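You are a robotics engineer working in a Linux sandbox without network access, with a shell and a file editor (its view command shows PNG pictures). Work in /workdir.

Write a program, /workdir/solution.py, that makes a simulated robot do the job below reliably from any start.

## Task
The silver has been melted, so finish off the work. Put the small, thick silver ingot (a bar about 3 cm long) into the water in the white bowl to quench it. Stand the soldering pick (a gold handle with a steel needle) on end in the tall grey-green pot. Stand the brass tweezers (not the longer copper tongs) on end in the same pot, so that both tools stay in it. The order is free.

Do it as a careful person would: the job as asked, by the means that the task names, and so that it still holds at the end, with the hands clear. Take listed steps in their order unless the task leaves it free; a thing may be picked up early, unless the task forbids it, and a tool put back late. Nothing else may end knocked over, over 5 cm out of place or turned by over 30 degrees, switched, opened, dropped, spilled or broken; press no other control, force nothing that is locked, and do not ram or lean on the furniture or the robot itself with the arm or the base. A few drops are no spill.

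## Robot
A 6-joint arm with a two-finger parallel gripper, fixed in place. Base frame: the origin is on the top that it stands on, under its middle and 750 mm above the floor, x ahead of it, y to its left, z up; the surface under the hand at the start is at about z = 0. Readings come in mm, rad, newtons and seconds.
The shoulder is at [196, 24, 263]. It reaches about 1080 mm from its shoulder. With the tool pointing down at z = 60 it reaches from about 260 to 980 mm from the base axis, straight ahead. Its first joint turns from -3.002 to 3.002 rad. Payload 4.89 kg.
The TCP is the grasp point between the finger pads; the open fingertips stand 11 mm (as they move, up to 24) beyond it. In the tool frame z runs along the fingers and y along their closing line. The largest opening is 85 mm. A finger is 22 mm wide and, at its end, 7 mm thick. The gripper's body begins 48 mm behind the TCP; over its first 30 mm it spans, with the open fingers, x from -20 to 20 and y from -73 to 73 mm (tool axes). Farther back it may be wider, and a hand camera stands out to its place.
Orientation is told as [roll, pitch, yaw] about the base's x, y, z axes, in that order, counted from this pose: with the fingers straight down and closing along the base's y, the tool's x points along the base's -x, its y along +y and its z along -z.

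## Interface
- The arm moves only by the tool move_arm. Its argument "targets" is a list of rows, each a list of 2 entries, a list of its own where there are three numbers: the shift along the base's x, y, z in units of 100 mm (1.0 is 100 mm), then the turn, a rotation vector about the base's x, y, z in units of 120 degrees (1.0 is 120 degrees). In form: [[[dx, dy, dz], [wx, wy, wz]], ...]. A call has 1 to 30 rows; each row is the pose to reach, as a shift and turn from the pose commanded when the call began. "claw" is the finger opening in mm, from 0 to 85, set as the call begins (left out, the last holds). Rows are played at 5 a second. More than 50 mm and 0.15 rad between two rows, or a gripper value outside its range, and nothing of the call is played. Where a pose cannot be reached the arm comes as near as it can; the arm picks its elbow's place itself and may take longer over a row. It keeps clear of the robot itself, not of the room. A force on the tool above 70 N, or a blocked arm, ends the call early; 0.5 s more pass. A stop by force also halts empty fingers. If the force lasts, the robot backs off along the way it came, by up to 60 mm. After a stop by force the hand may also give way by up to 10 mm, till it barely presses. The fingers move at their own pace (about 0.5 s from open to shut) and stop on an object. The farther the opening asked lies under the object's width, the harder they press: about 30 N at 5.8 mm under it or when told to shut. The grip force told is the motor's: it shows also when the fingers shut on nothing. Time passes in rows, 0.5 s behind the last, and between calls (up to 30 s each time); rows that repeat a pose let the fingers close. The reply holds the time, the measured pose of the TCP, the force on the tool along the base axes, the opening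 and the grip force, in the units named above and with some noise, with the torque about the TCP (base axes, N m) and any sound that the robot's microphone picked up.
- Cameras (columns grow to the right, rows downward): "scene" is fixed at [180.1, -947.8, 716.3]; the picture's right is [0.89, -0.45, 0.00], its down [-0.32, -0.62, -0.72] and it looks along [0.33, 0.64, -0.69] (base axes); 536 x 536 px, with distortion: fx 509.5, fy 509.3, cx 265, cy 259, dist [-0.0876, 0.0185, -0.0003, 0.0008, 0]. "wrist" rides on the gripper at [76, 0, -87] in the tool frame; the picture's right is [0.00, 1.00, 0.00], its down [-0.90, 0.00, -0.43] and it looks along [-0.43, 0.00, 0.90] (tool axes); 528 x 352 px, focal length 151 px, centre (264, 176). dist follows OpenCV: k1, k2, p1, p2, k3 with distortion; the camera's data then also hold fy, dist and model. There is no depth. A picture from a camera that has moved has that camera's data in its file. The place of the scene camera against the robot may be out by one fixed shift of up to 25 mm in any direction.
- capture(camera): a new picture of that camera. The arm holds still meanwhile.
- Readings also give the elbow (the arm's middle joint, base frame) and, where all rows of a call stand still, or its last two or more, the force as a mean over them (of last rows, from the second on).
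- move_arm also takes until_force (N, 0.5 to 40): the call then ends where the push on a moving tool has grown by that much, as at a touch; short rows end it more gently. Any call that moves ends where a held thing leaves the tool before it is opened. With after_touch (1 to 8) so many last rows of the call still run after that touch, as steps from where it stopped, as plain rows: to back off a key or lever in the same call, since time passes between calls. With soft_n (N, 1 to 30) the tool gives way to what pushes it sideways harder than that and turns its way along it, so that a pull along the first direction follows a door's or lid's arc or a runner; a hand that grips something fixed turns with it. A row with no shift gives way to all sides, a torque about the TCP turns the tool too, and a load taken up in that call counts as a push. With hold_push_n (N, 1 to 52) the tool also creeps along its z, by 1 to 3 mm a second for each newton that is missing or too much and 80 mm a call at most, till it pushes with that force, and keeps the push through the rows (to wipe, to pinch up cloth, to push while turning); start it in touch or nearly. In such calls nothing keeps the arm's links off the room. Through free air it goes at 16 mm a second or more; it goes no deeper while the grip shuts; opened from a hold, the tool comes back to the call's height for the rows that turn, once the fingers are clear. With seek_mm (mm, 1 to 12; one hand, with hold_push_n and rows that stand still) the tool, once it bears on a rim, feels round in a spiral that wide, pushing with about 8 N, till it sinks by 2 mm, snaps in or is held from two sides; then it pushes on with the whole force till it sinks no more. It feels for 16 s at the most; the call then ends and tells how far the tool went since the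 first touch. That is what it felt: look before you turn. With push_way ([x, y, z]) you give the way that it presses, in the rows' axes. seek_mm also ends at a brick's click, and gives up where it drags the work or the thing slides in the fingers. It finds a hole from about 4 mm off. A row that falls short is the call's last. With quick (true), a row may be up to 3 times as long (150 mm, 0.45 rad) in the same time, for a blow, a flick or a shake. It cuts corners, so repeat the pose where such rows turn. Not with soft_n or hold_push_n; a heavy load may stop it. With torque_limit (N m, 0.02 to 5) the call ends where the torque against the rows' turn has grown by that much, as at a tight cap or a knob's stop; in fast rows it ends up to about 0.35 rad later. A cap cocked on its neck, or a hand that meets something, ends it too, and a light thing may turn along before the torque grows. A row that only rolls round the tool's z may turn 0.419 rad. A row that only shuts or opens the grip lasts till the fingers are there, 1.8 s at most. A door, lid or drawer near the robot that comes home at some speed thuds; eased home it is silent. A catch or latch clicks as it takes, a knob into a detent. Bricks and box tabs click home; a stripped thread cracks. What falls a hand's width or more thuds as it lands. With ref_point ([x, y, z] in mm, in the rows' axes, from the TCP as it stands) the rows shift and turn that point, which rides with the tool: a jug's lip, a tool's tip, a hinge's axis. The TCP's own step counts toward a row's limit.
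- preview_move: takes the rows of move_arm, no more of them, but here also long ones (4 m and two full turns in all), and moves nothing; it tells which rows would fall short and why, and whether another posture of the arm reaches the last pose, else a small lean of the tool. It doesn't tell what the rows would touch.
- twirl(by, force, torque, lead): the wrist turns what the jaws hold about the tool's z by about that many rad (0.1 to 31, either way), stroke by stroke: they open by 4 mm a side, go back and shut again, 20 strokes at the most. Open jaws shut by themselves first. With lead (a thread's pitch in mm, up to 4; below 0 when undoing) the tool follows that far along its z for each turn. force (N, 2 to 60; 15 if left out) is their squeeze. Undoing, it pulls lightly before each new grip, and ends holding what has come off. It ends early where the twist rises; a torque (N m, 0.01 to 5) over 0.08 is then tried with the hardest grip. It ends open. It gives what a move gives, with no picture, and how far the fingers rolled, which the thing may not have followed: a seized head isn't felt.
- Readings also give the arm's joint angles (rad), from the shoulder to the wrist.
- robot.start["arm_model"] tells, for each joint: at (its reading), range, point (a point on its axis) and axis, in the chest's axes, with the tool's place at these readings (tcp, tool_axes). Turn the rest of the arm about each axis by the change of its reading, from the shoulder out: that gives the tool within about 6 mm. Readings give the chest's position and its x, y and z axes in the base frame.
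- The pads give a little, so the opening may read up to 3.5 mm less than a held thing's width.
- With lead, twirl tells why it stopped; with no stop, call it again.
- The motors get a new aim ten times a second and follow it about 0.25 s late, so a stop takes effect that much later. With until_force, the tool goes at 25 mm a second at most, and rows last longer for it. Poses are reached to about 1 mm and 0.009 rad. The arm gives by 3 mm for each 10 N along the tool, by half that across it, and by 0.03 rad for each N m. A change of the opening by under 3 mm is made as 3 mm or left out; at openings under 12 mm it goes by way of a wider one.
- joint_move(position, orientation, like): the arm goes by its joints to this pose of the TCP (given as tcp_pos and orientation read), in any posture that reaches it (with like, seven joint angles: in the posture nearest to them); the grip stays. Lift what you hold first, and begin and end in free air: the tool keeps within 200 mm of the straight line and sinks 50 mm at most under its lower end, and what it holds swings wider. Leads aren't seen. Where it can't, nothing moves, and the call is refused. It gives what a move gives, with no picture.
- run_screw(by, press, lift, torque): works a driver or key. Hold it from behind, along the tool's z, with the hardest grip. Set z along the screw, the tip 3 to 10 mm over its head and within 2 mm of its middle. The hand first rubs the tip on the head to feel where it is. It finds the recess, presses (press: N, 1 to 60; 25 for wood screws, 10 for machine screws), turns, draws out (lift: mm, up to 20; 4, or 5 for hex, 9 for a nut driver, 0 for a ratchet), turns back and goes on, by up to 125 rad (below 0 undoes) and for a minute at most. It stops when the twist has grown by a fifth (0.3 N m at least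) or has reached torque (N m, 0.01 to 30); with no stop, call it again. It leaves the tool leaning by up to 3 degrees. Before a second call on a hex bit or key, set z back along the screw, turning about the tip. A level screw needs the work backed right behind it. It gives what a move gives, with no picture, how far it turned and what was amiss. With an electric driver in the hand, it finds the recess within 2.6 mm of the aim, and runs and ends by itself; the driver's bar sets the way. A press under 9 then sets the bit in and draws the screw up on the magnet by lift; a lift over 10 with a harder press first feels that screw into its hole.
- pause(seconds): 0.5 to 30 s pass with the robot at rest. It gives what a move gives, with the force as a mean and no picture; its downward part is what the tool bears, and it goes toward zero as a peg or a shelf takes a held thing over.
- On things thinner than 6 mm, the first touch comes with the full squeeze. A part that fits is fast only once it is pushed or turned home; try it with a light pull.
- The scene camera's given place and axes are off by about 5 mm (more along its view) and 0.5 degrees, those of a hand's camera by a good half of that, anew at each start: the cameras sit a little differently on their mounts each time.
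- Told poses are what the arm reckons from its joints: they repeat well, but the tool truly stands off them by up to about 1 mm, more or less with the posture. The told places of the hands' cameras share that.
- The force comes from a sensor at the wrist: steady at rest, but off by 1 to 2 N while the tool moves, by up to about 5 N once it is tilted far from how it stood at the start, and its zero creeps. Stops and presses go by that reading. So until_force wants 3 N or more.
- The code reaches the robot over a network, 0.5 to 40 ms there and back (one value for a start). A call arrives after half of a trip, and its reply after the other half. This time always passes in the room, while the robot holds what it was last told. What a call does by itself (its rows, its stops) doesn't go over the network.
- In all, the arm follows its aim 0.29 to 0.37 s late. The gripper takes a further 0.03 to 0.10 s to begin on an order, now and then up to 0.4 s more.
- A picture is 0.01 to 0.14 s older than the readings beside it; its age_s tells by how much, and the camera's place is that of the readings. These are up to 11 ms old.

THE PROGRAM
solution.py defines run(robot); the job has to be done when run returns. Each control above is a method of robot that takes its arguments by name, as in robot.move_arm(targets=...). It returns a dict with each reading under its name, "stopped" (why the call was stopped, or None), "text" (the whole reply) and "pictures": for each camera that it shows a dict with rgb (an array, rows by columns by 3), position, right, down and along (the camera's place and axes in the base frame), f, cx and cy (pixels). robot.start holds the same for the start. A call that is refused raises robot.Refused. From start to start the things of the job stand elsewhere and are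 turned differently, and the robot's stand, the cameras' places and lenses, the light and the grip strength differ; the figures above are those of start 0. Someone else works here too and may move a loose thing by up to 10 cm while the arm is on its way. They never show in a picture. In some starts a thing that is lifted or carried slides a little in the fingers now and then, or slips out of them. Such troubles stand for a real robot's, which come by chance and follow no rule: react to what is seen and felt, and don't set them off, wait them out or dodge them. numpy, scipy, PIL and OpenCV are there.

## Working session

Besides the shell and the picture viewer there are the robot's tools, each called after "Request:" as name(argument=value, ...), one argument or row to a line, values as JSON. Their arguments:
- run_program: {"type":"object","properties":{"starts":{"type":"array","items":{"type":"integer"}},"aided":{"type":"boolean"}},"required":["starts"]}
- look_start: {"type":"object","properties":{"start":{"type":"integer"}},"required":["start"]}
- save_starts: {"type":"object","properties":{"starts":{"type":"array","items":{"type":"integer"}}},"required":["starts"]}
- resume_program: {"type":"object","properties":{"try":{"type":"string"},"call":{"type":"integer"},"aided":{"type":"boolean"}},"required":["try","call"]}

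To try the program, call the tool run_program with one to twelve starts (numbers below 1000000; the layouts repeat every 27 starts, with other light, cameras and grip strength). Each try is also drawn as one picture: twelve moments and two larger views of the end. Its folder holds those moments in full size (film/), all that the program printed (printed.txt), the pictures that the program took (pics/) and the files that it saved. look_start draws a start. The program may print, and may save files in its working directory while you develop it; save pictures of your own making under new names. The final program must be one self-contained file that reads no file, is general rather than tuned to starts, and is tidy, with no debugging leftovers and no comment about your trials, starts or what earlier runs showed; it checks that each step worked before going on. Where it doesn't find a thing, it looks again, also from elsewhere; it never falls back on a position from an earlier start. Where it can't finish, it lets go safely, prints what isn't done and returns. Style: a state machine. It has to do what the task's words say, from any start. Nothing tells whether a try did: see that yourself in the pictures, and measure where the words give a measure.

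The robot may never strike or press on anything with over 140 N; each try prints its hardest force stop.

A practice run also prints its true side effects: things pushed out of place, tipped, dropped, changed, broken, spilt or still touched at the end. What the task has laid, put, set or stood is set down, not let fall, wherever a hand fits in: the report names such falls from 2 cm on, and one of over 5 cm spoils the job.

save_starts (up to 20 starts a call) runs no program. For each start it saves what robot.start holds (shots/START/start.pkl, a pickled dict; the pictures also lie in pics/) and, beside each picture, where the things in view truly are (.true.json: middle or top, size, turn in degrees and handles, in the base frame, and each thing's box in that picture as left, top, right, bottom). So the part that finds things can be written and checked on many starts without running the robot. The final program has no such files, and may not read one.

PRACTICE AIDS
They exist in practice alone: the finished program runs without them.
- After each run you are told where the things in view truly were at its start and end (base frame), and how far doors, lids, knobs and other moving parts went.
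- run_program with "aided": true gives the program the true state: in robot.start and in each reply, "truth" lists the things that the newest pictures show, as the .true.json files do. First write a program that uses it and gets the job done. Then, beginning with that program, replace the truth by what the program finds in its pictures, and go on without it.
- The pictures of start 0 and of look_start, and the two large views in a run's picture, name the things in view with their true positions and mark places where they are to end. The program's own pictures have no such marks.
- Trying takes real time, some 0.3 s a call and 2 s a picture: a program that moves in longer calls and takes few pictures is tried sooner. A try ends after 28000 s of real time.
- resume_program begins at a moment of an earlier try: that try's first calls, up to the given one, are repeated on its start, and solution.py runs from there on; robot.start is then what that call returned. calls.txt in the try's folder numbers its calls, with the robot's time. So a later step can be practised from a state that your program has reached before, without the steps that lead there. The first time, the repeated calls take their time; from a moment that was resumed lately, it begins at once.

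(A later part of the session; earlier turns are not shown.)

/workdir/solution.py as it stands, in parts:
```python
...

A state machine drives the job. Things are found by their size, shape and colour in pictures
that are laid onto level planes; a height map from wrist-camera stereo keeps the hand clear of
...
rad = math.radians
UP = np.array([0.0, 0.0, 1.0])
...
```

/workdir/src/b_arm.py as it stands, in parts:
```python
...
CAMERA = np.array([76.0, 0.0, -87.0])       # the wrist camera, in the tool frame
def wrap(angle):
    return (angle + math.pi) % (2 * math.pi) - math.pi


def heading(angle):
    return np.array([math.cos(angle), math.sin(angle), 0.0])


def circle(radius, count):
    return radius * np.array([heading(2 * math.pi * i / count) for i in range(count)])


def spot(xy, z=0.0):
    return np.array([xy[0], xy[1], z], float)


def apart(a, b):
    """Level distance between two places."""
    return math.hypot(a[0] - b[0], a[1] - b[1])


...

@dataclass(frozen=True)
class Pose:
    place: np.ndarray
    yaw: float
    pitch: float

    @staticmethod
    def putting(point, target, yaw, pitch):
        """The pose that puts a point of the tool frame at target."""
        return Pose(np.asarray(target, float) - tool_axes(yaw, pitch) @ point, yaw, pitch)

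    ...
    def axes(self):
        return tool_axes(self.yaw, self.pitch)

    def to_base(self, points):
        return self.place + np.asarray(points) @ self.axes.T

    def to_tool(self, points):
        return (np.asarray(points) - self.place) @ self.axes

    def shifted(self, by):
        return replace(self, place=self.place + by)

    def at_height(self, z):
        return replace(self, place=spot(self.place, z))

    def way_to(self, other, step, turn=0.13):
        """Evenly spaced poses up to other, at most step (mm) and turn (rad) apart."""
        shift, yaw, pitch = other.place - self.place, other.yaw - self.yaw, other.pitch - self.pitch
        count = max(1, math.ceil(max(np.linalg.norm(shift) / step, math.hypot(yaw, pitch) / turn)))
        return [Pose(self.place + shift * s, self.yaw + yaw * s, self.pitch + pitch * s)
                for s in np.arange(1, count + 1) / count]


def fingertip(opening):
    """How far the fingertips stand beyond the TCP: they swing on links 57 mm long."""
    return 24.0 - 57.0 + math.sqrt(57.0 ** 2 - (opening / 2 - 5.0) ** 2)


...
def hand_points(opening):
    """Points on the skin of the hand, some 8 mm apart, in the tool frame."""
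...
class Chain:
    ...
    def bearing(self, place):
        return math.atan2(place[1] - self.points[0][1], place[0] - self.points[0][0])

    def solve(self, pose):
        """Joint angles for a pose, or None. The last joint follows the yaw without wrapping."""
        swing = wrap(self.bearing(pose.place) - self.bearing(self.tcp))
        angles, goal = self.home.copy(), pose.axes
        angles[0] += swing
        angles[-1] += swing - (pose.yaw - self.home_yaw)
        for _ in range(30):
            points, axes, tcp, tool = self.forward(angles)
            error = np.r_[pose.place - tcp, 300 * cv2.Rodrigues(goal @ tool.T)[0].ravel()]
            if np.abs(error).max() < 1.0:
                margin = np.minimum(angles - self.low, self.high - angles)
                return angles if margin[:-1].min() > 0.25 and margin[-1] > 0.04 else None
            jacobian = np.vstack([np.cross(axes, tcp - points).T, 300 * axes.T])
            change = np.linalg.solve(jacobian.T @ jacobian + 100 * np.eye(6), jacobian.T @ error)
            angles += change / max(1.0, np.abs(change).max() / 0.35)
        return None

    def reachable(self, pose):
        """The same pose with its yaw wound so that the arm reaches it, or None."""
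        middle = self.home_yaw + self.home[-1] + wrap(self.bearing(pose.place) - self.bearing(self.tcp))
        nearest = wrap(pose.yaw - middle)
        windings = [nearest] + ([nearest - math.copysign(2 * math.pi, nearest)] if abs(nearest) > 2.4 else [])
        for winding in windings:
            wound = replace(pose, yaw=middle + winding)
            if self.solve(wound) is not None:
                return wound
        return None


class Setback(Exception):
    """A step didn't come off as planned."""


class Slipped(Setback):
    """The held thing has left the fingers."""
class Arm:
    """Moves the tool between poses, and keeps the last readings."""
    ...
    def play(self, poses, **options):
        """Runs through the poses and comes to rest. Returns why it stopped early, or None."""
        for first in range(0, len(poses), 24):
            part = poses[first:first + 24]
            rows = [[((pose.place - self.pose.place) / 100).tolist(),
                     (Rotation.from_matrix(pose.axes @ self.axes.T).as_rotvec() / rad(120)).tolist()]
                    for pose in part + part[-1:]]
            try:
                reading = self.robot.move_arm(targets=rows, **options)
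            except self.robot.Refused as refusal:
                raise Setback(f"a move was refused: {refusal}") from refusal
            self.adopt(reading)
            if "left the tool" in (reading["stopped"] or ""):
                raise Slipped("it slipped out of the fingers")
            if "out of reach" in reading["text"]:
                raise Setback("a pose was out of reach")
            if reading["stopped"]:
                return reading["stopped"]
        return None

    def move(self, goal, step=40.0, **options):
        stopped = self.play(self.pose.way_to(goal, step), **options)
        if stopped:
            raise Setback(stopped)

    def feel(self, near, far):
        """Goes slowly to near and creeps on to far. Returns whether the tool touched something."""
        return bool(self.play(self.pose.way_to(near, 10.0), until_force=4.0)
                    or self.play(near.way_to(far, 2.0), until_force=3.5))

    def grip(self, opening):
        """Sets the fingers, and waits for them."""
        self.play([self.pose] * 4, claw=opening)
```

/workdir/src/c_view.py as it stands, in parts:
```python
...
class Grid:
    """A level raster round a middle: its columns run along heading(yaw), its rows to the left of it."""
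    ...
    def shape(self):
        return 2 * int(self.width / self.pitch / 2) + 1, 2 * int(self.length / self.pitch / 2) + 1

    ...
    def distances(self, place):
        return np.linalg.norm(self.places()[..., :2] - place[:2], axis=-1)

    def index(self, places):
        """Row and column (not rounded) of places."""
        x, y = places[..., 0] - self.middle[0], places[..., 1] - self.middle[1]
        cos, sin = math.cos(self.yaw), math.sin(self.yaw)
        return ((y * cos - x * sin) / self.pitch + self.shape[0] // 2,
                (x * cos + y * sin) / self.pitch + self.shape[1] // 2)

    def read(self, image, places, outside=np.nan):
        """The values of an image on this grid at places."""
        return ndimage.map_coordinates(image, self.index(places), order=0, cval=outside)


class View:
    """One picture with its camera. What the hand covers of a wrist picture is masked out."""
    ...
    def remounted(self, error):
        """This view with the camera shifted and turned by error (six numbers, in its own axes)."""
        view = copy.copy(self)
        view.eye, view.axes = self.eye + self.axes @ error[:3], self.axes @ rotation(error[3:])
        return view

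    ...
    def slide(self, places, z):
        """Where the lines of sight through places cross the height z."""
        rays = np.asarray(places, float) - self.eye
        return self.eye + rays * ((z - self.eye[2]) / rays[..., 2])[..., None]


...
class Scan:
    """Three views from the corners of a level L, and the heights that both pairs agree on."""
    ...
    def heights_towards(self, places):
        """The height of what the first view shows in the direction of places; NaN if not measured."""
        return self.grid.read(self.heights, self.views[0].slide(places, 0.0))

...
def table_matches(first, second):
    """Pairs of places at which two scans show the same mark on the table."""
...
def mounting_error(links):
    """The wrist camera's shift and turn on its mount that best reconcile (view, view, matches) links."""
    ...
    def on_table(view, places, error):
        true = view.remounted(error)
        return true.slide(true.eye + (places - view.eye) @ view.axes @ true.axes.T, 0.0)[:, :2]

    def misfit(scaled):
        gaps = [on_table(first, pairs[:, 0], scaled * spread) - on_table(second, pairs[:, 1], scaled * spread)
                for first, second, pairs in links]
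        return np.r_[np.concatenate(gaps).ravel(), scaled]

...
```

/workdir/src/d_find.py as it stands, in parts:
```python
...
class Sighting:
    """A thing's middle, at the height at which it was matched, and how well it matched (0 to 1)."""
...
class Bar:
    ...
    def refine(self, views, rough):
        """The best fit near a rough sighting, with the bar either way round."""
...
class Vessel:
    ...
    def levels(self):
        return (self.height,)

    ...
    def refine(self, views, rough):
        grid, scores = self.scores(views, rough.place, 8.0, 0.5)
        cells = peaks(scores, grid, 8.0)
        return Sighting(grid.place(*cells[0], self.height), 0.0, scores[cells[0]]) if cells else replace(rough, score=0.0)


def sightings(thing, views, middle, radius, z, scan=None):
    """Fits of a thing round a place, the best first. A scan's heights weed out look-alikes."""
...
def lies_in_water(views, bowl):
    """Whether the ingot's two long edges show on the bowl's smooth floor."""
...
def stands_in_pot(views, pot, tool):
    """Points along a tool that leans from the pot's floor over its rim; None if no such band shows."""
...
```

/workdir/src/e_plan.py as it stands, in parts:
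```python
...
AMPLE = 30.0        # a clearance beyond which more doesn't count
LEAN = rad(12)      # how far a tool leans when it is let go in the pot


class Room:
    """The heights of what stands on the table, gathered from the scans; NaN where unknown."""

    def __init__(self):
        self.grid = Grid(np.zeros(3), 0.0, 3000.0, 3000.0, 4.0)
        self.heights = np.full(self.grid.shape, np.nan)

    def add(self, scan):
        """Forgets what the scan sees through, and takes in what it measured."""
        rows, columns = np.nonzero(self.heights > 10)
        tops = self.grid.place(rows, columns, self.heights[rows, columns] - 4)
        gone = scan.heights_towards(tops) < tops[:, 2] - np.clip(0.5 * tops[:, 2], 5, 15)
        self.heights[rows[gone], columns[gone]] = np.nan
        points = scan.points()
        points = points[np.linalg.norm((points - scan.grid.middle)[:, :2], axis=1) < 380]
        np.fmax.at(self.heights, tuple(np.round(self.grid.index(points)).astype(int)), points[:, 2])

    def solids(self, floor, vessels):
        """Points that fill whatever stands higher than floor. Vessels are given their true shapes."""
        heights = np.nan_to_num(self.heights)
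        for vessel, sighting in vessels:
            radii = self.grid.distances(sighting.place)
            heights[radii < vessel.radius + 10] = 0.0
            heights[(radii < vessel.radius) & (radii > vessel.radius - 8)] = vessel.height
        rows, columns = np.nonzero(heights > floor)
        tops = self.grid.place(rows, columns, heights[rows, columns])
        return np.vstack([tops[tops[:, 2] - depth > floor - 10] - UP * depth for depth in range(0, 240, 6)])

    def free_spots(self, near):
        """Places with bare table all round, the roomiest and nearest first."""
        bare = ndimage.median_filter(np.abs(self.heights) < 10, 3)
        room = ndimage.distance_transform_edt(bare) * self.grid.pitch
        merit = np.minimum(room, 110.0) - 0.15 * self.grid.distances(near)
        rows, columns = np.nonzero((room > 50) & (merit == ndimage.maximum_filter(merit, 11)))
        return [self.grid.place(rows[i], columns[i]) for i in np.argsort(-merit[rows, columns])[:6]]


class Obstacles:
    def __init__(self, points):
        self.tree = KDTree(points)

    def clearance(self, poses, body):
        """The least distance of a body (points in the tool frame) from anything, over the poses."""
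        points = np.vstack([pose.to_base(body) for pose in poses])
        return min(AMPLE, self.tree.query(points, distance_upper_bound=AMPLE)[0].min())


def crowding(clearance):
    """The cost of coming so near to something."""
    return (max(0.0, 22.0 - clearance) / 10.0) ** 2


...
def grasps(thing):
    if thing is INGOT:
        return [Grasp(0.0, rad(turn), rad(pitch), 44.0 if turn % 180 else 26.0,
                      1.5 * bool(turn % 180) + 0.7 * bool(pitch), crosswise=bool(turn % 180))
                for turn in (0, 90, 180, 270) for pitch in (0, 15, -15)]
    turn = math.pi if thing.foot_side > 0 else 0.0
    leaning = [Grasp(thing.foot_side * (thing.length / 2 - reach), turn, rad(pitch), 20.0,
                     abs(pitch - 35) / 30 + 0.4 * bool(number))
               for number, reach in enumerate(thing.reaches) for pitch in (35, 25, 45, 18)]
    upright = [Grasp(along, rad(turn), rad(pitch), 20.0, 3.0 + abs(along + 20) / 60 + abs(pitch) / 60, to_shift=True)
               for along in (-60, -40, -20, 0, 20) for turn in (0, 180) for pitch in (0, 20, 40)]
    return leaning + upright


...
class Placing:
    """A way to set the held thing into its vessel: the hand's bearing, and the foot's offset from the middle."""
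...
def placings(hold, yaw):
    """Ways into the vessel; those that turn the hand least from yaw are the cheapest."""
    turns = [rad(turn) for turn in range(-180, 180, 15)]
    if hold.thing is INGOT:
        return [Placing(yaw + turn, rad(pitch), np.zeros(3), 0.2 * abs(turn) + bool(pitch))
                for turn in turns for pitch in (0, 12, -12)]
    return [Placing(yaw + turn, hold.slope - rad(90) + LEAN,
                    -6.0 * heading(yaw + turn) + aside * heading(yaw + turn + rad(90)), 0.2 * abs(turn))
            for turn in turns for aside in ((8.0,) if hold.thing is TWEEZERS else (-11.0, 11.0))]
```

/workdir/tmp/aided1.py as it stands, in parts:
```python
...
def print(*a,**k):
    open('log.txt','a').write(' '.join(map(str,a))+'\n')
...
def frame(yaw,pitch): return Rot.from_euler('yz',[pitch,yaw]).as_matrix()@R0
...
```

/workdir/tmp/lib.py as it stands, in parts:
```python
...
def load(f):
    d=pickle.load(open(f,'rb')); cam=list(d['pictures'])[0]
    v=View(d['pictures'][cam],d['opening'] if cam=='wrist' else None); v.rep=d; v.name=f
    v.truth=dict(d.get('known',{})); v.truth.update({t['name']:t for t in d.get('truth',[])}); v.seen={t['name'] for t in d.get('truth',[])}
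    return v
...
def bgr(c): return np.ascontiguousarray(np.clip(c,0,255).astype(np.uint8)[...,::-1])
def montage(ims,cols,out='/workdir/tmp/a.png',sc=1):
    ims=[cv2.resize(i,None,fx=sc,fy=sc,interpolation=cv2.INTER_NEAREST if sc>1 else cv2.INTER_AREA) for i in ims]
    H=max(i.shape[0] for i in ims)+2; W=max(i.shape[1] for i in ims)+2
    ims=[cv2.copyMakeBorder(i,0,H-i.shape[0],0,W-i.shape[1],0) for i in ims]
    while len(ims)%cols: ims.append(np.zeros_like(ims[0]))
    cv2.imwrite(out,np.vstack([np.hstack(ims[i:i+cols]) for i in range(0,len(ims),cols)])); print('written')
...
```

View /workdir/tmp/a.png

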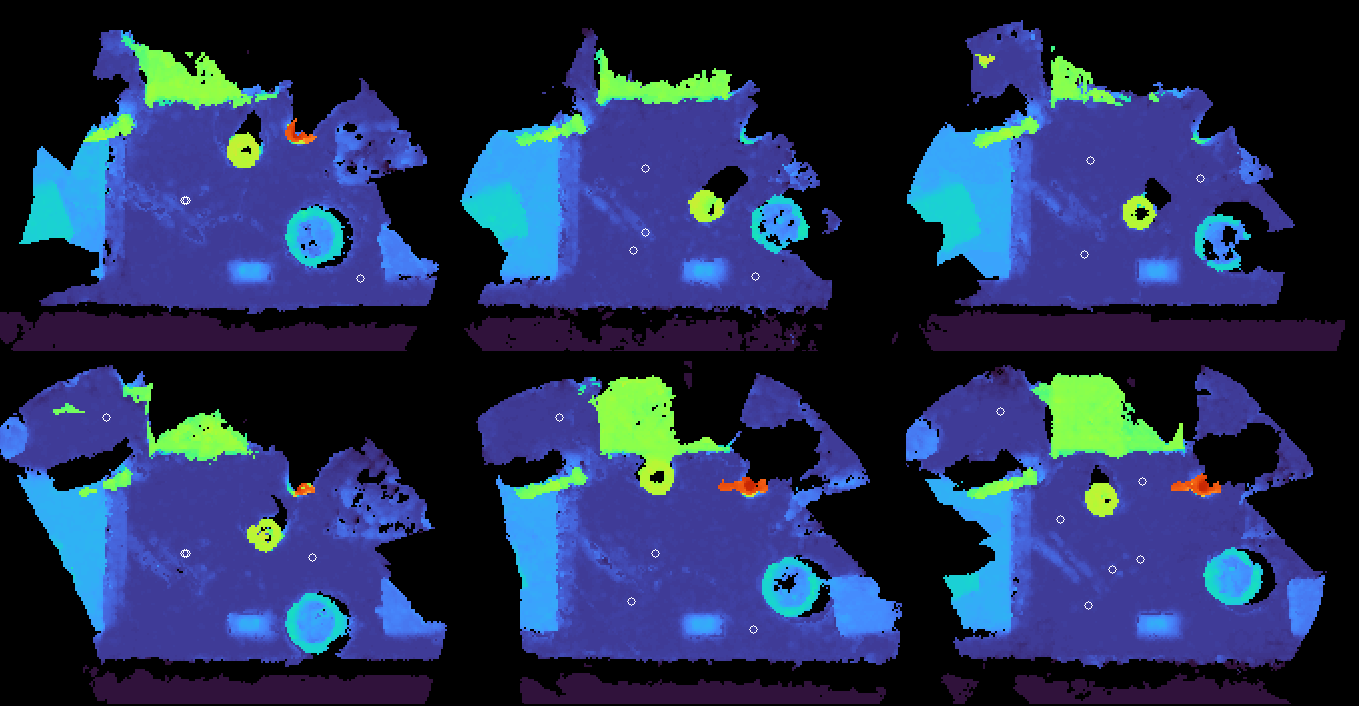

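```bash
cd /workdir; python3 - <<'E'
s=open('src/e_plan.py').read()
a=s.index('class Room:'); b=s.index('class Obstacles:')
s=s[:a]+'''class Room:
    """What stands on the table: measured heights (NaN where there are none), and for each cell
    a ceiling above which it has been seen to be free."""

    def __init__(self):
        self.grid = Grid(np.zeros(3), 0.0, 3000.0, 3000.0, 4.0)
        self.heights = np.full(self.grid.shape, np.nan)
        self.ceilings = np.full(self.grid.shape, UNSEEN)

    def add(self, scan):
        """Forgets what the scan sees through, and takes in what it measured."""
        near = self.grid.distances(scan.grid.middle) < 380
        cells, heights, ceilings = np.nonzero(near), self.heights[near], self.ceilings[near]
        behind = scan.heights_towards(self.grid.place(*cells, np.nan_to_num(heights) - 4))
        heights[(heights > 10) & (behind < heights - 4 - np.clip(0.4 * heights, 4, 15))] = np.nan
        for z in range(0, int(UNSEEN), 20):
            free = scan.heights_towards(self.grid.place(*cells, z)) < z - 10
            ceilings[free] = np.minimum(ceilings[free], z)
        self.heights[near], self.ceilings[near] = heights, ceilings
        points = scan.points()
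        points = points[self.grid.read(near, points, outside=False)]
        np.fmax.at(self.heights, tuple(np.round(self.grid.index(points)).astype(int)), points[:, 2])

    def solids(self, middle, radius, floor, vessels):
        """Points that fill whatever may stand higher than floor round a place.
        Each of the vessels, given as (place, radius, height), gets its true shape."""
        unknown = ndimage.grey_opening(np.where(np.isnan(self.heights), self.ceilings, 0.0), 5)
        heights = np.fmax(self.heights, unknown)
        for place, size, height in vessels:
            radii = self.grid.distances(place)
            heights[radii < size + 10] = 0.0
            heights[radii < size] = height
        rows, columns = np.nonzero((heights > floor) & (self.grid.distances(middle) < radius))
        tops = self.grid.place(rows, columns, heights[rows, columns])
        return np.vstack([tops[tops[:, 2] - depth > floor - 10] - UP * depth for depth in range(0, 240, 6)])

    def free_spots(self, near):
        """Places with bare table all round, the roomiest and nearest first."""
        bare = ndimage.median_filter(np.abs(self.heights) < 10, 3)
        room = ndimage.distance_transform_edt(bare) * self.grid.pitch
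        merit = np.minimum(room, 110.0) - 0.15 * self.grid.distances(near)
        rows, columns = np.nonzero((room > 50) & (merit == ndimage.maximum_filter(merit, 7)))
        return [self.grid.place(rows[i], columns[i]) for i in np.argsort(-merit[rows, columns])[:6]]


'''+s[b:]
s=s.replace('''LEAN = rad(12) ''','''UNSEEN = 160.0      # how high the things on a bench are taken to be where no scan has shown it
LEAN = rad(12) ''')
s=s.replace('''        self.tree = KDTree(points)''','''        self.tree = KDTree(points, balanced_tree=False)''')
s=s.replace('''44.0 if turn % 180 else 26.0''','''42.0 if turn % 180 else 24.0''')
a=s.index('@dataclass(frozen=True)\nclass Hold:'); b=s.index('@dataclass(frozen=True)\nclass Placing:')
s=s[:a]+'''def axis_points(bar, sighting):
    """Points along a lying bar; a tool's foot comes first."""
    side = bar.foot_side if isinstance(bar, Tool) else 1
    return sighting.place + np.linspace(0.5, -0.5, 31)[:, None] * side * bar.length * heading(sighting.yaw)


@dataclass(frozen=True)
class Hold:
    """A thing in the fingers: how wide it reads, and points along its underside in the tool frame."""
    thing: Bar
    grasp: Grasp
    width: float
    points: np.ndarray

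    @property
    def foot(self):
        """The point that is to touch down."""
        return self.points.mean(axis=0) if self.thing is INGOT else self.points[0]

    @property
    def slope(self):
        """The hand's pitch at which a tool lies level."""
        run = self.points[0] - self.points[-1]
        return math.atan2(run[2], run[0])


'''+s[b:]
s=s.replace('''        return [Placing(yaw + turn, rad(pitch), np.zeros(3), 0.2 * abs(turn) + bool(pitch))''','''        return [Placing(yaw + turn, rad(pitch), -0.7 * pitch * heading(yaw + turn), 0.2 * abs(turn) + bool(pitch))''')
open('src/e_plan.py','w').write(s)
E
cat > src/f_scout.py <<'E'


# ---------------------------------------------------------------- getting about and looking

TRAVEL_HEIGHT = 215.0       # of the TCP
CLOSE_SCAN = 285.0          # heights of the camera
WIDE_SCAN = 360.0


class Scout:
    """Takes the hand through the room, looks for things, and remembers where they are."""

    def __init__(self, robot):
        self.robot, self.arm, self.room = robot, Arm(robot), Room()
        self.mounting = np.zeros(6)
        self.middle = None
        self.survey_scans = []
        self.seen = {}          # thing: its last sighting
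        self.standing = {}      # tool in the pot: points along it, from the pot's place
        self.hold = None

    def obstacles(self, middle, radius=400.0, floor=20.0, without=None):
        """Everything round a place but one thing, and but what is lower than floor."""
        vessels = [(self.seen[vessel].place, vessel.radius, vessel.height * (vessel is not without))
                   for vessel in (BOWL, POT) if vessel in self.seen]
        points = [self.room.solids(middle, radius, floor, vessels)]
        points += [self.seen[POT].place + line for line in self.standing.values()]
        points += [axis_points(tool, self.seen[tool]) for tool in (TWEEZERS, PICK)
                   if tool is not without and tool in self.seen and self.seen[tool].score > 0]
        return Obstacles(np.vstack(points))

    def body(self, opening):
        """The hand, with what it holds."""
        points = hand_points(round(opening))
        return points if self.hold is None else np.vstack([points, self.hold.points])

    def reaches(self, poses, margin=0.05):
        return all(self.arm.chain.solve(pose, margin) is not None for pose in poses)

    def travel(self, goal, opening=None, low=False):
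        """Goes up, across at a height that clears everything, and down. The fingers are set on the way."""
        start = self.arm.pose
        obstacles = self.obstacles((start.place + goal.place) / 2, apart(start.place, goal.place) / 2 + 320)
        body = self.body(max(self.arm.opening, opening or 0.0))
        first = 85.0 if low else max(TRAVEL_HEIGHT, start.place[2])
        for height in [*np.arange(first, 450, 15), *np.arange(first - 15, 84, -15)]:
            rise, over = (pose.at_height(max(height, pose.place[2])) for pose in (start, goal))
            way = rise.way_to(over, 20.0)
            if obstacles.clearance(way, body) >= (12 if low else 22) and self.reaches(way):
                break
        else:
            raise Setback("there is no clear way")
        if rise.place[2] > start.place[2] + 2:
            self.arm.move(rise)
        self.arm.move(over, **({} if opening is None else {"claw": opening}))
        if opening is not None and abs(self.arm.opening - opening) > 4:
            self.arm.grip(opening)
        if over.place[2] > goal.place[2] + 2:
            self.arm.move(goal)

    def look(self):
        picture = self.robot.capture(camera="wrist")["pictures"]["wrist"]
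        return View(picture, self.arm.opening).remounted(self.mounting)

    def three_views(self, place, height, yaw):
        """Pictures for a scan, with the camera as near above a place as the arm can bring it."""
        obstacles, body = self.obstacles(place, 600.0), self.body(85.0 if self.hold is None else self.hold.width)
        easier = spot(place) * (600.0 / apart(place, (0, 0)) - 1)
        turns = (0.0, 0.6, -0.6, 1.2, -1.2, 2.0, -2.0, 3.0)
        for pull, lift, turn in itertools.product(np.linspace(0, 1, 11), (0, 35, 70), turns):
            eye = spot(place + pull * easier, height + lift)
            first = self.arm.chain.reachable(Pose.putting(CAMERA, eye, yaw + turn, rad(8)))
            if first is None:
                continue
            others = [first.shifted(45 * heading(first.yaw + rad(way))) for way in (90, 180)]
            if self.reaches(others, 0.2) and obstacles.clearance([first] + others, body) >= 14:
                break
        else:
            raise Setback("there is no place to look from")
        self.travel(first, 85.0 if self.hold is None else None)
        views = [self.look()]
        for pose in others:
            self.arm.move(pose, step=25.0)
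            views.append(self.look())
        return views

    def scan(self, place, height=CLOSE_SCAN, turn=0.0):
        scan = Scan(self.three_views(place, height, self.arm.pose.yaw + turn))
        self.room.add(scan)
        return scan

    def first_lead(self):
        """Roughly where the work lies, as the scene camera shows it."""
        view = View(self.robot.start["pictures"]["scene"])
        aim = view.slide(view.eye + view.axes[:, 2], 0.0)
        found = [(thing, sightings(thing, [view], aim, 500.0, thing.levels[0])[:1]) for thing in (POT, BOWL, PICK)]
        places = [best.place for thing, fits in found for best in fits if best.score >= thing.least_score]
        return spot(np.median(places + [aim] * (len(places) < 2), axis=0))

    def survey(self):
        """Scans the work from three sides. Marks on the table tell how the camera sits on its mount."""
        self.middle = self.first_lead()
        facing = self.arm.chain.bearing(self.middle)
        scans = [Scan(self.three_views(self.middle + 90 * heading(yaw + math.pi), WIDE_SCAN, yaw))
                 for yaw in (facing + rad(120), facing, facing - rad(120))]
        self.mounting = mounting_error([(one.views[0], other.views[0], table_matches(one, other))
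                                        for one, other in itertools.combinations(scans, 2)])
        self.survey_scans = [Scan([view.remounted(self.mounting) for view in scan.views]) for scan in scans]
        for scan in self.survey_scans:
            self.room.add(scan)

    def sight(self, thing, scan, middle, radius, levels=1):
        """What could be the thing in a scan, the best first."""
        found = [fit for z in thing.levels[:levels] for fit in sightings(thing, scan.views, middle, radius, z, scan)
                 if fit.score >= thing.least_score - 0.08]
        if isinstance(thing, Tool):
            other = PICK if thing is TWEEZERS else TWEEZERS
            found = [fit for fit in found if other.refine(scan.views, fit).score <= fit.score]
        return sorted(found, key=lambda fit: -fit.score)

    def first_leads(self, thing):
        if thing in self.seen:
            return [self.seen[thing]]
        leads = []
        for scan in self.survey_scans:
            if not any(lead.score >= thing.sure_score for lead in leads):
                leads += self.sight(thing, scan, scan.grid.middle, 300.0)
        return leads

    def find(self, thing, scans=16, turn=0.0):
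        """Looks for a thing from straight above: where it was last seen, wherever a scan shows its
        like, and then in widening rings. Returns whether it was found."""
        leads = self.first_leads(thing)
        middle = self.seen.pop(thing).place if thing in self.seen else self.middle
        stations = iter(middle + np.vstack([circle(150, 4), circle(320, 8), circle(500, 12)]))
        examined, best = [], None
        for count in range(scans):
            leads = [lead for lead in leads if all(apart(lead.place, place) > 40 for place in examined)]
            lead = max(leads, key=lambda fit: fit.score, default=None)
            if best and (lead is None or lead.score < best.score - 0.08) and (
                    count > 3 or 2 * best.score > thing.least_score + thing.sure_score):
                break
            place = next(stations) if lead is None else lead.place
            scan = self.scan(place, turn=turn if count == 0 else 0.0)
            examined.append(place)
            fits = [fit for fit in self.sight(thing, scan, place, 60.0, 3) if fit.score >= thing.least_score]
            best = max(fits + [best] * bool(best), key=lambda fit: fit.score, default=None)
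            if best and best.score >= thing.sure_score:
                break
            leads += self.sight(thing, scan, scan.grid.middle, 260.0, 3 if count else 1)
        if best:
            self.seen[thing] = best
        return bool(best)

    def confirm(self, thing):
        """Takes a last look from close by. Returns whether the thing is still where it was seen."""
        old = self.seen[thing]
        new = thing.refine([self.look()], old)
        turn = wrap(new.yaw - old.yaw)
        if thing is INGOT:
            turn = wrap(2 * turn) / 2
        if new.score < thing.least_score - 0.12 or abs(turn) > rad(30):
            return False
        self.seen[thing] = replace(new, yaw=old.yaw + turn)
        return True
E
cat > src/g_job.py <<'E'


# ---------------------------------------------------------------- the job

class State(enum.Enum):
    SURVEY = enum.auto()
    CHOOSE = enum.auto()
    FIND_VESSEL = enum.auto()
    FIND_THING = enum.auto()
    TAKE = enum.auto()
    CARRY = enum.auto()
    SET_DOWN = enum.auto()
    CHECK = enum.auto()
    LAY_ASIDE = enum.auto()
    LEAVE = enum.auto()
    END = enum.auto()


@dataclass
class Errand:
    """One thing that has to go into one vessel."""
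    thing: Bar
    vessel: Vessel
    done: bool = False
    setbacks: int = 0
    trouble: str = "it wasn't begun"
    let_go: bool = False        # it was felt to touch the vessel's floor, and released there

    @property
    def given_up(self):
        return self.setbacks >= 10


class Job:
    """The state machine. Each state's method does one step and returns the next state."""

    def __init__(self, robot):
        self.scout = Scout(robot)
        self.arm = self.scout.arm
        self.errands = [Errand(INGOT, BOWL), Errand(TWEEZERS, POT), Errand(PICK, POT)]
        self.errand = self.errands[0]
        self.failed = []        # (place, grasp or placing) that came to nothing
        self.unconfirmed = None
        self.placing = None

    def run(self):
        steps = {State.SURVEY: self.survey, State.CHOOSE: self.choose, State.FIND_VESSEL: self.find_vessel,
                 State.FIND_THING: self.find_thing, State.TAKE: self.take, State.CARRY: self.carry,
                 State.SET_DOWN: self.set_down, State.CHECK: self.check, State.LAY_ASIDE: self.lay_aside,
                 State.LEAVE: self.leave}
        state = State.SURVEY
        while state is not State.END:
            try:
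                state = steps[state]()
            except Setback as setback:
                state = self.recover(state, setback)
        for errand in self.errands:
            if not errand.done:
                print(f"Not done: the {errand.thing.name} into the {errand.vessel.name} ({errand.trouble}).")

    def recover(self, state, setback):
        """Where to go on after a setback in a state."""
        errand, scout = self.errand, self.scout
        errand.setbacks, errand.trouble = errand.setbacks + 1, str(setback)
        if state is State.LEAVE or errand.setbacks > 14:
            return State.END
        if state is State.SURVEY:
            return State.LEAVE if errand.given_up else State.SURVEY
        if isinstance(setback, Slipped) and scout.hold:
            scout.seen[errand.thing] = Sighting(spot(self.arm.pose.to_base(scout.hold.points.mean(axis=0))), 0.0, 0.0)
            scout.hold = None
            if apart(scout.seen[errand.thing].place, scout.seen[errand.vessel].place) < 130:
                return State.CHECK
        if scout.hold:
            return State.LAY_ASIDE if errand.given_up or state is State.LAY_ASIDE else State.FIND_VESSEL
        if errand.given_up:
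            return State.CHOOSE
        return state if state in (State.FIND_VESSEL, State.CHECK) else State.FIND_THING

    def survey(self):
        self.scout.survey()
        return State.CHOOSE

    def choose(self):
        left = [errand for errand in self.errands if not errand.done and not errand.given_up]
        if not left:
            return State.LEAVE
        self.errand, self.failed = left[0], []
        return State.FIND_THING if self.errand.vessel in self.scout.seen else State.FIND_VESSEL

    def search(self, thing):
        if not self.scout.find(thing, turn=rad(70) * bool(self.errand.setbacks)):
            self.errand.setbacks += 4
            raise Setback(f"the {thing.name} wasn't found")

    def find_vessel(self):
        self.search(self.errand.vessel)
        return State.CARRY if self.scout.hold else State.FIND_THING

    def find_thing(self):
        self.search(self.errand.thing)
        return State.TAKE

    def confirm(self, thing):
        """A last look. It is passed over only where a second scan has shown the thing unmoved."""
        place = self.scout.seen[thing].place
        if not self.scout.confirm(thing) and (self.unconfirmed is None or apart(self.unconfirmed, place) > 6):
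            self.unconfirmed = place
            raise Setback(f"the {thing.name} wasn't where it had been seen")
        self.unconfirmed = None

    def cheapest(self, options, poses_of, obstacles, body_of, place):
        """The option, of those that the arm reaches, that costs least with its crowding and its failures."""
        best, least = None, math.inf
        for option in sorted(options, key=lambda option: option.cost):
            cost = option.cost + 2.0 * sum(tried == option and apart(at, place) < 15 for at, tried in self.failed)
            if cost >= least:
                continue
            poses = poses_of(option)
            clearance = obstacles.clearance(poses, body_of(option))
            if clearance >= 5 and cost + crowding(clearance) < least and self.arm.chain.reach_all(poses):
                best, least = option, cost + crowding(clearance)
        if best is None:
            raise Setback("the hand has no room there")
        return best

    def take(self):
        thing, scout, arm = self.errand.thing, self.scout, self.arm
        sighting = scout.seen[thing]
        support = max(0.0, sighting.place[2] - (12.0 if thing is INGOT else 5.0))
        grasp = self.cheapest(grasps(thing), lambda option: [option.pose(sighting, support + z) for z in (0, 40)],
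                              scout.obstacles(sighting.place, floor=support + 17, without=thing),
                              lambda option: hand_points(option.opening), sighting.place)
        scout.travel(arm.chain.reachable(grasp.pose(sighting, support + 40)), grasp.opening)
        self.confirm(thing)
        sighting = scout.seen[thing]
        self.failed.append((sighting.place, grasp))
        above, near, far = (grasp.pose(sighting, z).wound_like(arm.pose) for z in (support + 40, support + 8, -6))
        arm.move(above)
        arm.feel(near, far)
        underside = arm.pose.to_base([(x, 0, fingertip(grasp.opening)) for x in (-11, 11)])[:, 2].min()
        arm.move(arm.pose.shifted(UP * (2.7 if grasp.crosswise else 1.0)))
        arm.grip(0.0)
        least, most = (27.0, 31.0) if grasp.crosswise else thing.widths
        if not least <= arm.opening <= most:
            arm.grip(grasp.opening)
            raise Setback(f"the fingers didn't shut on the {thing.name}")
        lying = replace(sighting, place=spot(sighting.place, underside + (0.0 if thing is INGOT else 4.5)))
        scout.hold = Hold(thing, grasp, arm.opening, arm.pose.to_tool(axis_points(thing, lying)))
        del scout.seen[thing]
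        self.failed.pop()
        arm.move(arm.pose.shifted(UP * 30), step=10.0)
        self.feel_hold()
        return State.LAY_ASIDE if grasp.to_shift else State.CARRY

    def feel_hold(self):
        if self.arm.opening < min(0.4 * self.scout.hold.width, 5.0):
            raise Slipped("it slipped out of the fingers")

    def carry(self):
        vessel, scout, arm, hold = self.errand.vessel, self.scout, self.arm, self.scout.hold
        sighting = scout.seen[vessel]

        def poses_of(placing):
            over, down = (placing.pose(hold, sighting, z) for z in (vessel.height + 27, vessel.floor))
            level = replace(over, pitch=hold.grasp.pitch)
            return [down, down.shifted(-45 * down.axes[:, 2]), level] + level.way_to(over, 40.0, 0.4)

        self.placing = self.cheapest(placings(hold, arm.pose.yaw), poses_of,
                                     scout.obstacles(sighting.place, without=vessel),
                                     lambda option: scout.body(hold.width + 12), sighting.place)
        over = arm.chain.reachable(self.placing.pose(hold, sighting, vessel.height + 27))
        scout.travel(replace(over, pitch=hold.grasp.pitch), low=hold.thing is INGOT)
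        arm.move(over)
        self.feel_hold()
        self.confirm(vessel)
        return State.SET_DOWN

    def set_down(self):
        vessel, scout, arm, hold = self.errand.vessel, self.scout, self.arm, self.scout.hold
        play = 8.0 if hold.thing is INGOT else 20.0
        over, near, far = (self.placing.pose(hold, scout.seen[vessel], z).wound_like(arm.pose)
                           for z in (vessel.height + 27, vessel.floor + play, vessel.floor - play))
        arm.move(over)
        touched = arm.feel(near, far)
        self.feel_hold()
        if not touched or arm.pose.to_base(hold.foot)[2] > vessel.floor + play:
            arm.move(over, step=15.0)
            raise Setback(f"the {hold.thing.name} didn't come down on the floor of the {vessel.name}")
        self.let_go()
        self.errand.let_go = True
        arm.move(arm.pose.shifted(-45 * arm.pose.axes[:, 2]), step=15.0)
        return State.CHECK

    def let_go(self):
        self.arm.move(self.arm.pose.shifted(UP * 0.8))
        self.arm.grip(max(20.0, self.scout.hold.width + 11))
        self.scout.hold = None

    def check(self):
        """Looks into the vessel, from up to three sides, for the thing."""
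        errand, scout = self.errand, self.scout
        thing, vessel = errand.thing, errand.vessel
        for turn in (0.0, rad(90), rad(90))[:3 if errand.let_go else 1]:
            place = scout.seen[vessel].place
            aside = 0.0 if vessel is BOWL else 35.0 * heading(self.arm.pose.yaw + turn + rad(90))
            scan = scout.scan(place + aside, CLOSE_SCAN if vessel is BOWL else 325.0, turn)
            scout.seen[vessel] = (scout.sight(vessel, scan, place, 120.0) + [scout.seen[vessel]])[0]
            if vessel is BOWL:
                errand.done = lies_in_water(scan.views, scout.seen[BOWL])
            elif (line := stands_in_pot(scan.views, scout.seen[POT], thing)) is not None:
                errand.done, scout.standing[thing] = True, line - scout.seen[POT].place
            if errand.done:
                scout.seen.pop(thing, None)
                return State.CHOOSE
        scout.seen.setdefault(thing, Sighting(spot(scout.seen[vessel].place), 0.0, 0.0))
        errand.let_go, errand.trouble = False, f"it doesn't show in the {vessel.name}"
        errand.setbacks += 1
        return State.CHOOSE if errand.given_up else State.FIND_THING

    def lay_aside(self):
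        """Lays the held thing on bare table, where there is room to take it anew."""
        scout, arm, hold = self.scout, self.arm, self.scout.hold
        regrasp = grasps(hold.thing)[0]
        obstacles = scout.obstacles(arm.pose.place, 700.0, floor=14.0)
        spots = [Berth(Sighting(place + UP * 5, arm.pose.yaw - hold.grasp.turn + rad(turn), 0.0),
                       0.2 * abs(rad(turn)) + 0.1 * number)
                 for number, place in enumerate(scout.room.free_spots(arm.pose.place)) for turn in range(-180, 180, 30)]
        berth = self.cheapest(spots, lambda option: [grasp.pose(option.sighting, 0.0) for grasp in (hold.grasp, regrasp)],
                              obstacles, lambda option: scout.body(hold.width + 12), arm.pose.place)
        scout.travel(arm.chain.reachable(hold.grasp.pose(berth.sighting, 30.0)), low=True)
        arm.feel(*(hold.grasp.pose(berth.sighting, z).wound_like(arm.pose) for z in (10.0, -6.0)))
        self.let_go()
        scout.seen[hold.thing] = berth.sighting
        return State.CHOOSE if self.errand.given_up else State.FIND_THING

    def leave(self):
        pose = self.arm.pose
        self.scout.travel(pose.at_height(max(pose.place[2], 260.0)))
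        return State.END


def run(robot):
    Job(robot).run()
E
python3 - <<'E'
s=open('/workdir/src/b_arm.py').read()
s=s.replace('''    def way_to(self''','''    def wound_like(self, other):
        """The same pose, with its yaw within half a turn of the other's."""
        return replace(self, yaw=other.yaw + wrap(self.yaw - other.yaw))

    def way_to(self''')
s=s.replace('def solve(self, pose):','def solve(self, pose, margin=0.25):')
s=s.replace('''                margin = np.minimum(angles - self.low, self.high - angles)
                return angles if margin[:-1].min() > 0.25 and margin[-1] > 0.04 else None''','''                spare = np.minimum(angles - self.low, self.high - angles)
                return angles if spare[:-1].min() > margin and spare[-1] > 0.5 * margin else None''')
s=s.replace('''            if self.solve(wound) is not None:
                return wound
        return None
''','''            if self.solve(wound) is not None:
                return wound
        return None

    def reach_all(self, poses):
        """Whether the arm reaches the last pose, and the others without winding the wrist round."""
        last = self.reachable(poses[-1])
        return last is not None and all(self.solve(pose.wound_like(last), 0.15) is not None for pose in poses[:-1])
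''')
open('/workdir/src/b_arm.py','w').write(s)
s=open('/workdir/src/e_plan.py').read()
s+='''

@dataclass(frozen=True)
class Berth:
    """A way to lay the held thing on the table."""
    sighting: Sighting
    cost: float
'''
open('/workdir/src/e_plan.py','w').write(s)
E
cat > src/dev.py <<'E'

# ======================= development harness (not part of the final program)
import pickle, time, traceback
def log(*a):
    open('log.txt','a').write(' '.join(str(np.round(x,2) if isinstance(x,(float,np.ndarray)) else x) for x in a)+'\n')
TRUE={'silver ingot':'silver ingot','brass tweezers':'brass tweezers','soldering pick':'soldering pick','grey-green pot':'brush pot','white bowl':'quench bowl'}
class Spy:
    def __init__(s,robot):
        s.r=robot; s.start=robot.start; s.Refused=robot.Refused; s.n=0; s.calls=0; s.truth={}; s.last=robot.start; s.note(robot.start); s.job=None; s.tag='x'; s.prev={}
    def note(s,rep):
        for t in rep.get('truth',[]): s.truth[t['name']]=t
    def move_arm(s,**k):
        s.calls+=1; rep=s.last=s.r.move_arm(**k)
        ex=[l for l in rep['text'].split('\n') if l.startswith(('out of','sound','heard'))]
        if rep['stopped'] or ex: log('   stop',s.calls,rep['t'],(rep['stopped'] or '')[:70],ex,rep['tcp_pos'],'F',rep['ft_force'],'op',rep['opening'])
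        return rep
    def capture(s,**k):
        s.calls+=1; rep=s.r.capture(**k); s.note(rep); a=s.job.arm; d=dict(rep)
        d.update(tool_p=a.pose.place,tool_R=a.axes,opening=a.opening,t=s.last['t'],known=dict(s.truth),mounting=s.job.scout.mounting)
        h=s.job.scout.hold
        if h: d['hold']=(h.thing.name,h.points)
        pickle.dump(d,open(f'c{s.n:02d}_{k["camera"]}_{s.tag}.pkl','wb')); s.n+=1
        for t in rep.get('truth',[]):
            n=t['name']
            if 'size' not in t: continue
            if h and TRUE[h.thing.name]==n:
                log('   inhand',np.round(a.pose.to_tool(t['centre'])-h.points.mean(0)),'tilt',t['tilt'],'exp',round(math.degrees(h.slope-a.pose.pitch)),'op',a.opening)
            elif n in s.prev and np.linalg.norm(np.subtract(t['centre'],s.prev[n]))>2.5: log('   moved',n,s.prev[n],'->',t['centre'],t.get('yaw'),t.get('tilt'))
            else: s.prev.setdefault(n,t['centre']); continue
            s.prev[n]=t['centre']
        return rep
def _err(spy,thing,s):
    t=spy.truth.get(TRUE[thing.name])
    if not t: return ''
    e=s.place-t['centre']; y=rad(t['yaw'])
    return f'err al {e@heading(y):.1f} ac {e@heading(y+math.pi/2):.1f} z {e[2]:.0f}'+('' if isinstance(thing,Vessel) else f' turn {math.degrees(wrap(s.yaw-y)):.1f}')
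def _wrap(obj,name,after=None,before=None):
    f=getattr(obj,name)
    def g(*a,**k):
        if before: before(*a,**k)
        r=f(*a,**k)
        if after: after(r,*a,**k)
        return r
    setattr(obj,name,g)
def run(robot):
    spy=Spy(robot); job=spy.job=Job(spy); sc=job.scout; t0=time.process_time()
    def enter(n):
        def f(*a): spy.tag=n+'_'+job.errand.thing.name.split()[1]; log(n.upper(),job.errand.thing.name,'call',spy.calls,'t',spy.last['t'],'pic',spy.n)
        return f
    for n in 'survey find_vessel find_thing take carry set_down check lay_aside leave'.split(): _wrap(job,n,before=enter(n))
    _wrap(job,'recover',lambda r,st,e:log('!! SETBACK',st.name,e,'->',r.name))
    _wrap(sc,'survey',lambda r:log('   mount',np.r_[sc.mounting[:3],np.degrees(sc.mounting[3:])],'middle',sc.middle))
    _wrap(sc,'find',lambda r,t,**k:log('   found',t.name,*((sc.seen[t].place,float(sc.seen[t].score),_err(spy,t,sc.seen[t])) if r else ('NO',))))
    _wrap(sc,'confirm',lambda r,t:log('   confirm',r,sc.seen[t].place,float(sc.seen[t].score),_err(spy,t,sc.seen[t])))
    def chosen(r,options,poses_of,obstacles,body_of,place):
        d={k:(round(math.degrees(v)) if k in('yaw','turn','pitch') else np.round(v,1).tolist()) for k,v in vars(r).items() if k!='sighting' and v is not False}
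        log('   plan',d,getattr(getattr(r,'sighting',None),'place',''),'clear',round(obstacles.clearance(poses_of(r),body_of(r))))
    _wrap(job,'cheapest',chosen)
    _wrap(job.arm,'grip',lambda r,o:log('   grip',o,'->',job.arm.opening,spy.last['gripper_force'],job.arm.pose.place))
    _wrap(job,'let_go',before=lambda:log('   foot at',job.arm.pose.to_base(sc.hold.foot)))
    if 'sabotage' in globals(): sabotage(job,spy)
    try: job.run()
    except Exception: log(traceback.format_exc()); raise
    log('END',[(e.done,e.setbacks) for e in job.errands],'t',spy.last['t'],'calls',spy.calls,'pics',spy.n,'cpu',round(time.process_time()-t0))
E
cat > build.sh <<'E'
cd /workdir; cat src/[a-z]_*.py > final.py
case "$1" in final) cp final.py solution.py;; dev) cat final.py src/dev.py > solution.py;; *) cat final.py src/dev.py "$1" > solution.py;; esac
python3 -c "import solution" && wc -l solution.py
E
bash build.sh dev
```

```text
1363 solution.py
```

Request:
run_program(
  starts=[0],
  aided=true,
)

```text
start 0: the program ran to its end; ended at 836 s after 791 calls; force stops 0; side effects: none; picture: runs/009_start0/film.png
truly, at the start (base frame, mm): silver ingot middle [530.0, -640.0, 26.0], turned 0.0 degrees; quench bowl middle [682.0, -551.0, 23.0], turned -72.0 degrees; soldering pick middle [373.0, -516.0, 4.0], turned 133.0 degrees; brush pot middle [548.0, -465.0, 43.0], turned -98.0 degrees; brass tweezers middle [329.0, -510.0, 5.0], turned 136.0 degrees; third hand jaw middle [211.0, -370.0, 76.0], turned to -0.0 degrees (shut 0.0, open 10.0); third hand arm middle [249.0, -360.0, 69.0], turned to 0.0 degrees (shut -25.0, open 50.0); third hand swivel middle [279.0, -340.0, 68.0], turned to 0.0 degrees (shut -80.0, open 80.0); third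 hand stand middle [278.0, -340.0, 31.0], turned 0.0 degrees; brass tweezers arm middle [323.0, -511.0, 5.0], turned to -0.0 degrees (shut 0.0, open 4.0); steel heat shield middle [305.0, -239.0, 35.0], turned 0.0 degrees; silver star plate middle [374.0, -464.0, 0.0], turned 0.0 degrees; lilac case lid middle [453.0, -222.0, 72.0], turned to -0.0 degrees (shut 0.0, open 105.0); soldering block middle [94.0, -542.0, 36.0], turned 21.0 degrees; silver star plate middle [406.0, -486.0, 0.0], turned 0.0 degrees; short silver offcut middle [322.0, -556.0, 0.0], turned 0.0 degrees
truly, at the end (base frame, mm): silver ingot middle [530.0, -640.0, 26.0], turned 0.0 degrees; quench bowl middle [682.0, -551.0, 23.0], turned -72.0 degrees; soldering pick middle [373.0, -516.0, 4.0], turned 133.0 degrees; brush pot middle [548.0, -465.0, 43.0], turned -98.0 degrees; brass tweezers middle [329.0, -510.0, 5.0], turned 136.0 degrees; butane can middle [750.0, -180.0, 83.0], turned 0.0 degrees; ring cone middle [850.0, -200.0, 39.0], turned 0.0 degrees; torch gas knob middle [650.0, -365.0, 125.0], turned to 0.0 degrees (shut 0.0, open 120.0); torch igniter button middle [625.0, -365.0, 147.0], slid to -0.0 (shut 0.0, open 5.0); vice jaw middle [990.0, -274.0, 53.0], slid to 0.0 (shut 0.0, open 38.0); butane blowtorch middle [609.0, -365.0, 72.0], turned 0.0 degrees; wide silver ring middle [730.0, -390.0, 10.0], turned 0.0 degrees; silver disc middle [825.0, -387.0, 5.0], turned 0.0 degrees; lilac case lid middle [453.0, -222.0, 72.0], turned to -0.0 degrees (shut 0.0, open 105.0); vice crank middle [1007.0, -349.0, 47.0], turned to 0.0 degrees (shut 0.0, open 3420.0); felt tray middle [780.0, -410.0, 6.0], turned 0.0 degrees
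truly, parts that move: third hand jaw turns from 0 (shut) to 10 (open) degrees: -0 at the start, -0 to -0 on the way, -0 at the end; third hand arm turns from -25 (shut) to 50 (open) degrees: 0 at the start, 0 to 0 on the way, 0 at the end; third hand swivel turns from -80 (shut) to 80 (open) degrees: 0 at the start, 0 to 0 on the way, 0 at the end; brass tweezers arm turns from 0 (shut) to 4 (open) degrees: -0 at the start, -0 to -0 on the way, -0 at the end; lilac case lid turns from 0 (shut) to 105 (open) degrees: -0 at the start, -0 to -0 on the way, -0 at the end; torch igniter button slides from 0 (shut) to 5 (open) mm: -0 at the start, -0 to -0 on the way, -0 at the end; torch gas knob turns from 0 (shut) to 120 (open) degrees: 0 at the start, 0 to 0 on the way, 0 at the end; fourth silver bezel strip bend turns from 0 (shut) to 80 (open) degrees: 0 at the start, 0 to 0 on the way, 0 at the end
Not done: the silver ingot into the white bowl (the white bowl wasn't found).
Not done: the brass tweezers into the grey-green pot (the grey-green pot wasn't found).
Not done: the soldering pick into the grey-green pot (the grey-green pot wasn't found).
```

```bash
cd /workdir; head -20 runs/009_start0/log.txt; export OMP_NUM_THREADS=1; python3 - <<'E'
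exec(open('tmp/lib.py').read())
fs=sorted(glob.glob('runs/009_start0/c0*_*.pkl')+glob.glob('runs/009_start0/c1[01]_*.pkl'))
for f in fs: v=load(f); print(f,v.eye.round(),v.rep['mounting'].round(2),v.rep['opening'])
montage([bgr(load(f).rgb) for f in fs[::3]],2)
E
```

```text
SURVEY silver ingot call 0 t 0.0 pic 0
   moved silver star plate [435.0, -480.0, 0.0] -> [406.0, -486.0, 0.0] 0.0 0
   moved silver star plate [406.0, -486.0, 0.0] -> [374.0, -464.0, 0.0] 0.0 0
   moved silver star plate [374.0, -464.0, 0.0] -> [435.0, -480.0, 0.0] 0.0 0
   moved silver star plate [435.0, -480.0, 0.0] -> [406.0, -486.0, 0.0] 0.0 0
   moved silver star plate [406.0, -486.0, 0.0] -> [374.0, -464.0, 0.0] 0.0 0
   moved silver star plate [374.0, -464.0, 0.0] -> [435.0, -480.0, 0.0] 0.0 0
   moved silver star plate [435.0, -480.0, 0.0] -> [406.0, -486.0, 0.0] 0.0 0
   moved silver star plate [406.0, -486.0, 0.0] -> [435.0, -480.0, 0.0] 0.0 0
   moved silver star plate [435.0, -480.0, 0.0] -> [406.0, -486.0, 0.0] 0.0 0
   moved silver star plate [406.0, -486.0, 0.0] -> [374.0, -464.0, 0.0] 0.0 0
   moved silver star plate [374.0, -464.0, 0.0] -> [435.0, -480.0, 0.0] 0.0 0
   moved silver star plate [435.0, -480.0, 0.0] -> [406.0, -486.0, 0.0] 0.0 0
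   moved silver star plate [406.0, -486.0, 0.0] -> [374.0, -464.0, 0.0] 0.0 0
   moved silver star plate [374.0, -464.0, 0.0] -> [435.0, -480.0, 0.0] 0.0 0
   moved silver star plate [435.0, -480.0, 0.0] -> [406.0, -486.0, 0.0] 0.0 0
   moved silver star plate [406.0, -486.0, 0.0] -> [374.0, -464.0, 0.0] 0.0 0
   moved silver star plate [374.0, -464.0, 0.0] -> [435.0, -480.0, 0.0] 0.0 0
   moved silver star plate [435.0, -480.0, 0.0] -> [406.0, -486.0, 0.0] 0.0 0
   moved silver star plate [406.0, -486.0, 0.0] -> [435.0, -480.0, 0.0] 0.0 0
runs/009_start0/c00_wrist_survey_ingot.pkl [ 522. -595.  361.] [0. 0. 0. 0. 0. 0.] 85.1
runs/009_start0/c01_wrist_survey_ingot.pkl [ 479. -582.  360.] [0. 0. 0. 0. 0. 0.] 85.1
runs/009_start0/c02_wrist_survey_ingot.pkl [ 510. -638.  360.] [0. 0. 0. 0. 0. 0.] 85.1
runs/009_start0/c03_wrist_survey_ingot.pkl [ 484. -444.  360.] [0. 0. 0. 0. 0. 0.] 85.1
runs/009_start0/c04_wrist_survey_ingot.pkl [ 518. -412.  360.] [0. 0. 0. 0. 0. 0.] 85.1
runs/009_start0/c05_wrist_survey_ingot.pkl [ 454. -411.  361.] [0. 0. 0. 0. 0. 0.] 85.1
runs/009_start0/c06_wrist_survey_ingot.pkl [ 635. -487.  360.] [0. 0. 0. 0. 0. 0.] 85.1
runs/009_start0/c07_wrist_survey_ingot.pkl [ 645. -532.  360.] [0. 0. 0. 0. 0. 0.] 85.1
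runs/009_start0/c08_wrist_survey_ingot.pkl [ 680. -475.  360.] [0. 0. 0. 0. 0. 0.] 85.1
runs/009_start0/c09_wrist_find_vessel_ingot.pkl [ 698. -509.  285.] [ 0.43  2.51 20.    0.   -0.   -0.  ] 85.1
runs/009_start0/c10_wrist_find_vessel_ingot.pkl [ 708. -551.  285.] [ 0.43  2.51 20.    0.   -0.   -0.  ] 85.1
runs/009_start0/c11_wrist_find_vessel_ingot.pkl [ 742. -498.  286.] [ 0.43  2.51 20.    0.   -0.   -0.  ] 85.1
written
```

```bash
cd /workdir; rm -rf runs/009_start0/c*.pkl runs/009_start0/pics; python3 - <<'E'
s=open('src/f_scout.py').read()
s=s.replace('''        scans = [Scan(self.three_views(self.middle + 90 * heading(yaw + math.pi), WIDE_SCAN, yaw))
                 for yaw in (facing + rad(120), facing, facing - rad(120))]''','''        scans = [Scan(self.three_views(self.middle - 100 * heading(facing - turn), WIDE_SCAN, facing + turn))
                 for turn in (rad(120), 0.0, rad(-120))]''')
open('src/f_scout.py','w').write(s)
s=open('src/c_view.py').read()
s=s.replace('''        gaps = [on_table(first, pairs[:, 0], scaled * spread) - on_table(second, pairs[:, 1], scaled * spread)
                for first, second, pairs in links]''','''        error = scaled * spread
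        gaps = [(on_table(first, pairs[:, 0], error) - on_table(second, pairs[:, 1], error))
                * first.eye[2] / first.remounted(error).eye[2] for first, second, pairs in links]''')
open('src/c_view.py','w').write(s)
s=open('src/dev.py').read()
s=s.replace("if 'size' not in t: continue","if 'size' not in t or 'star' in n or sum(u['name']==n for u in rep['truth'])>1: continue")
open('src/dev.py','w').write(s)
E
bash build.sh dev; df -h /workdir | tail -1
```

```text
1364 solution.py
/dev/vda        252G  2.7G   79G   4% /
```

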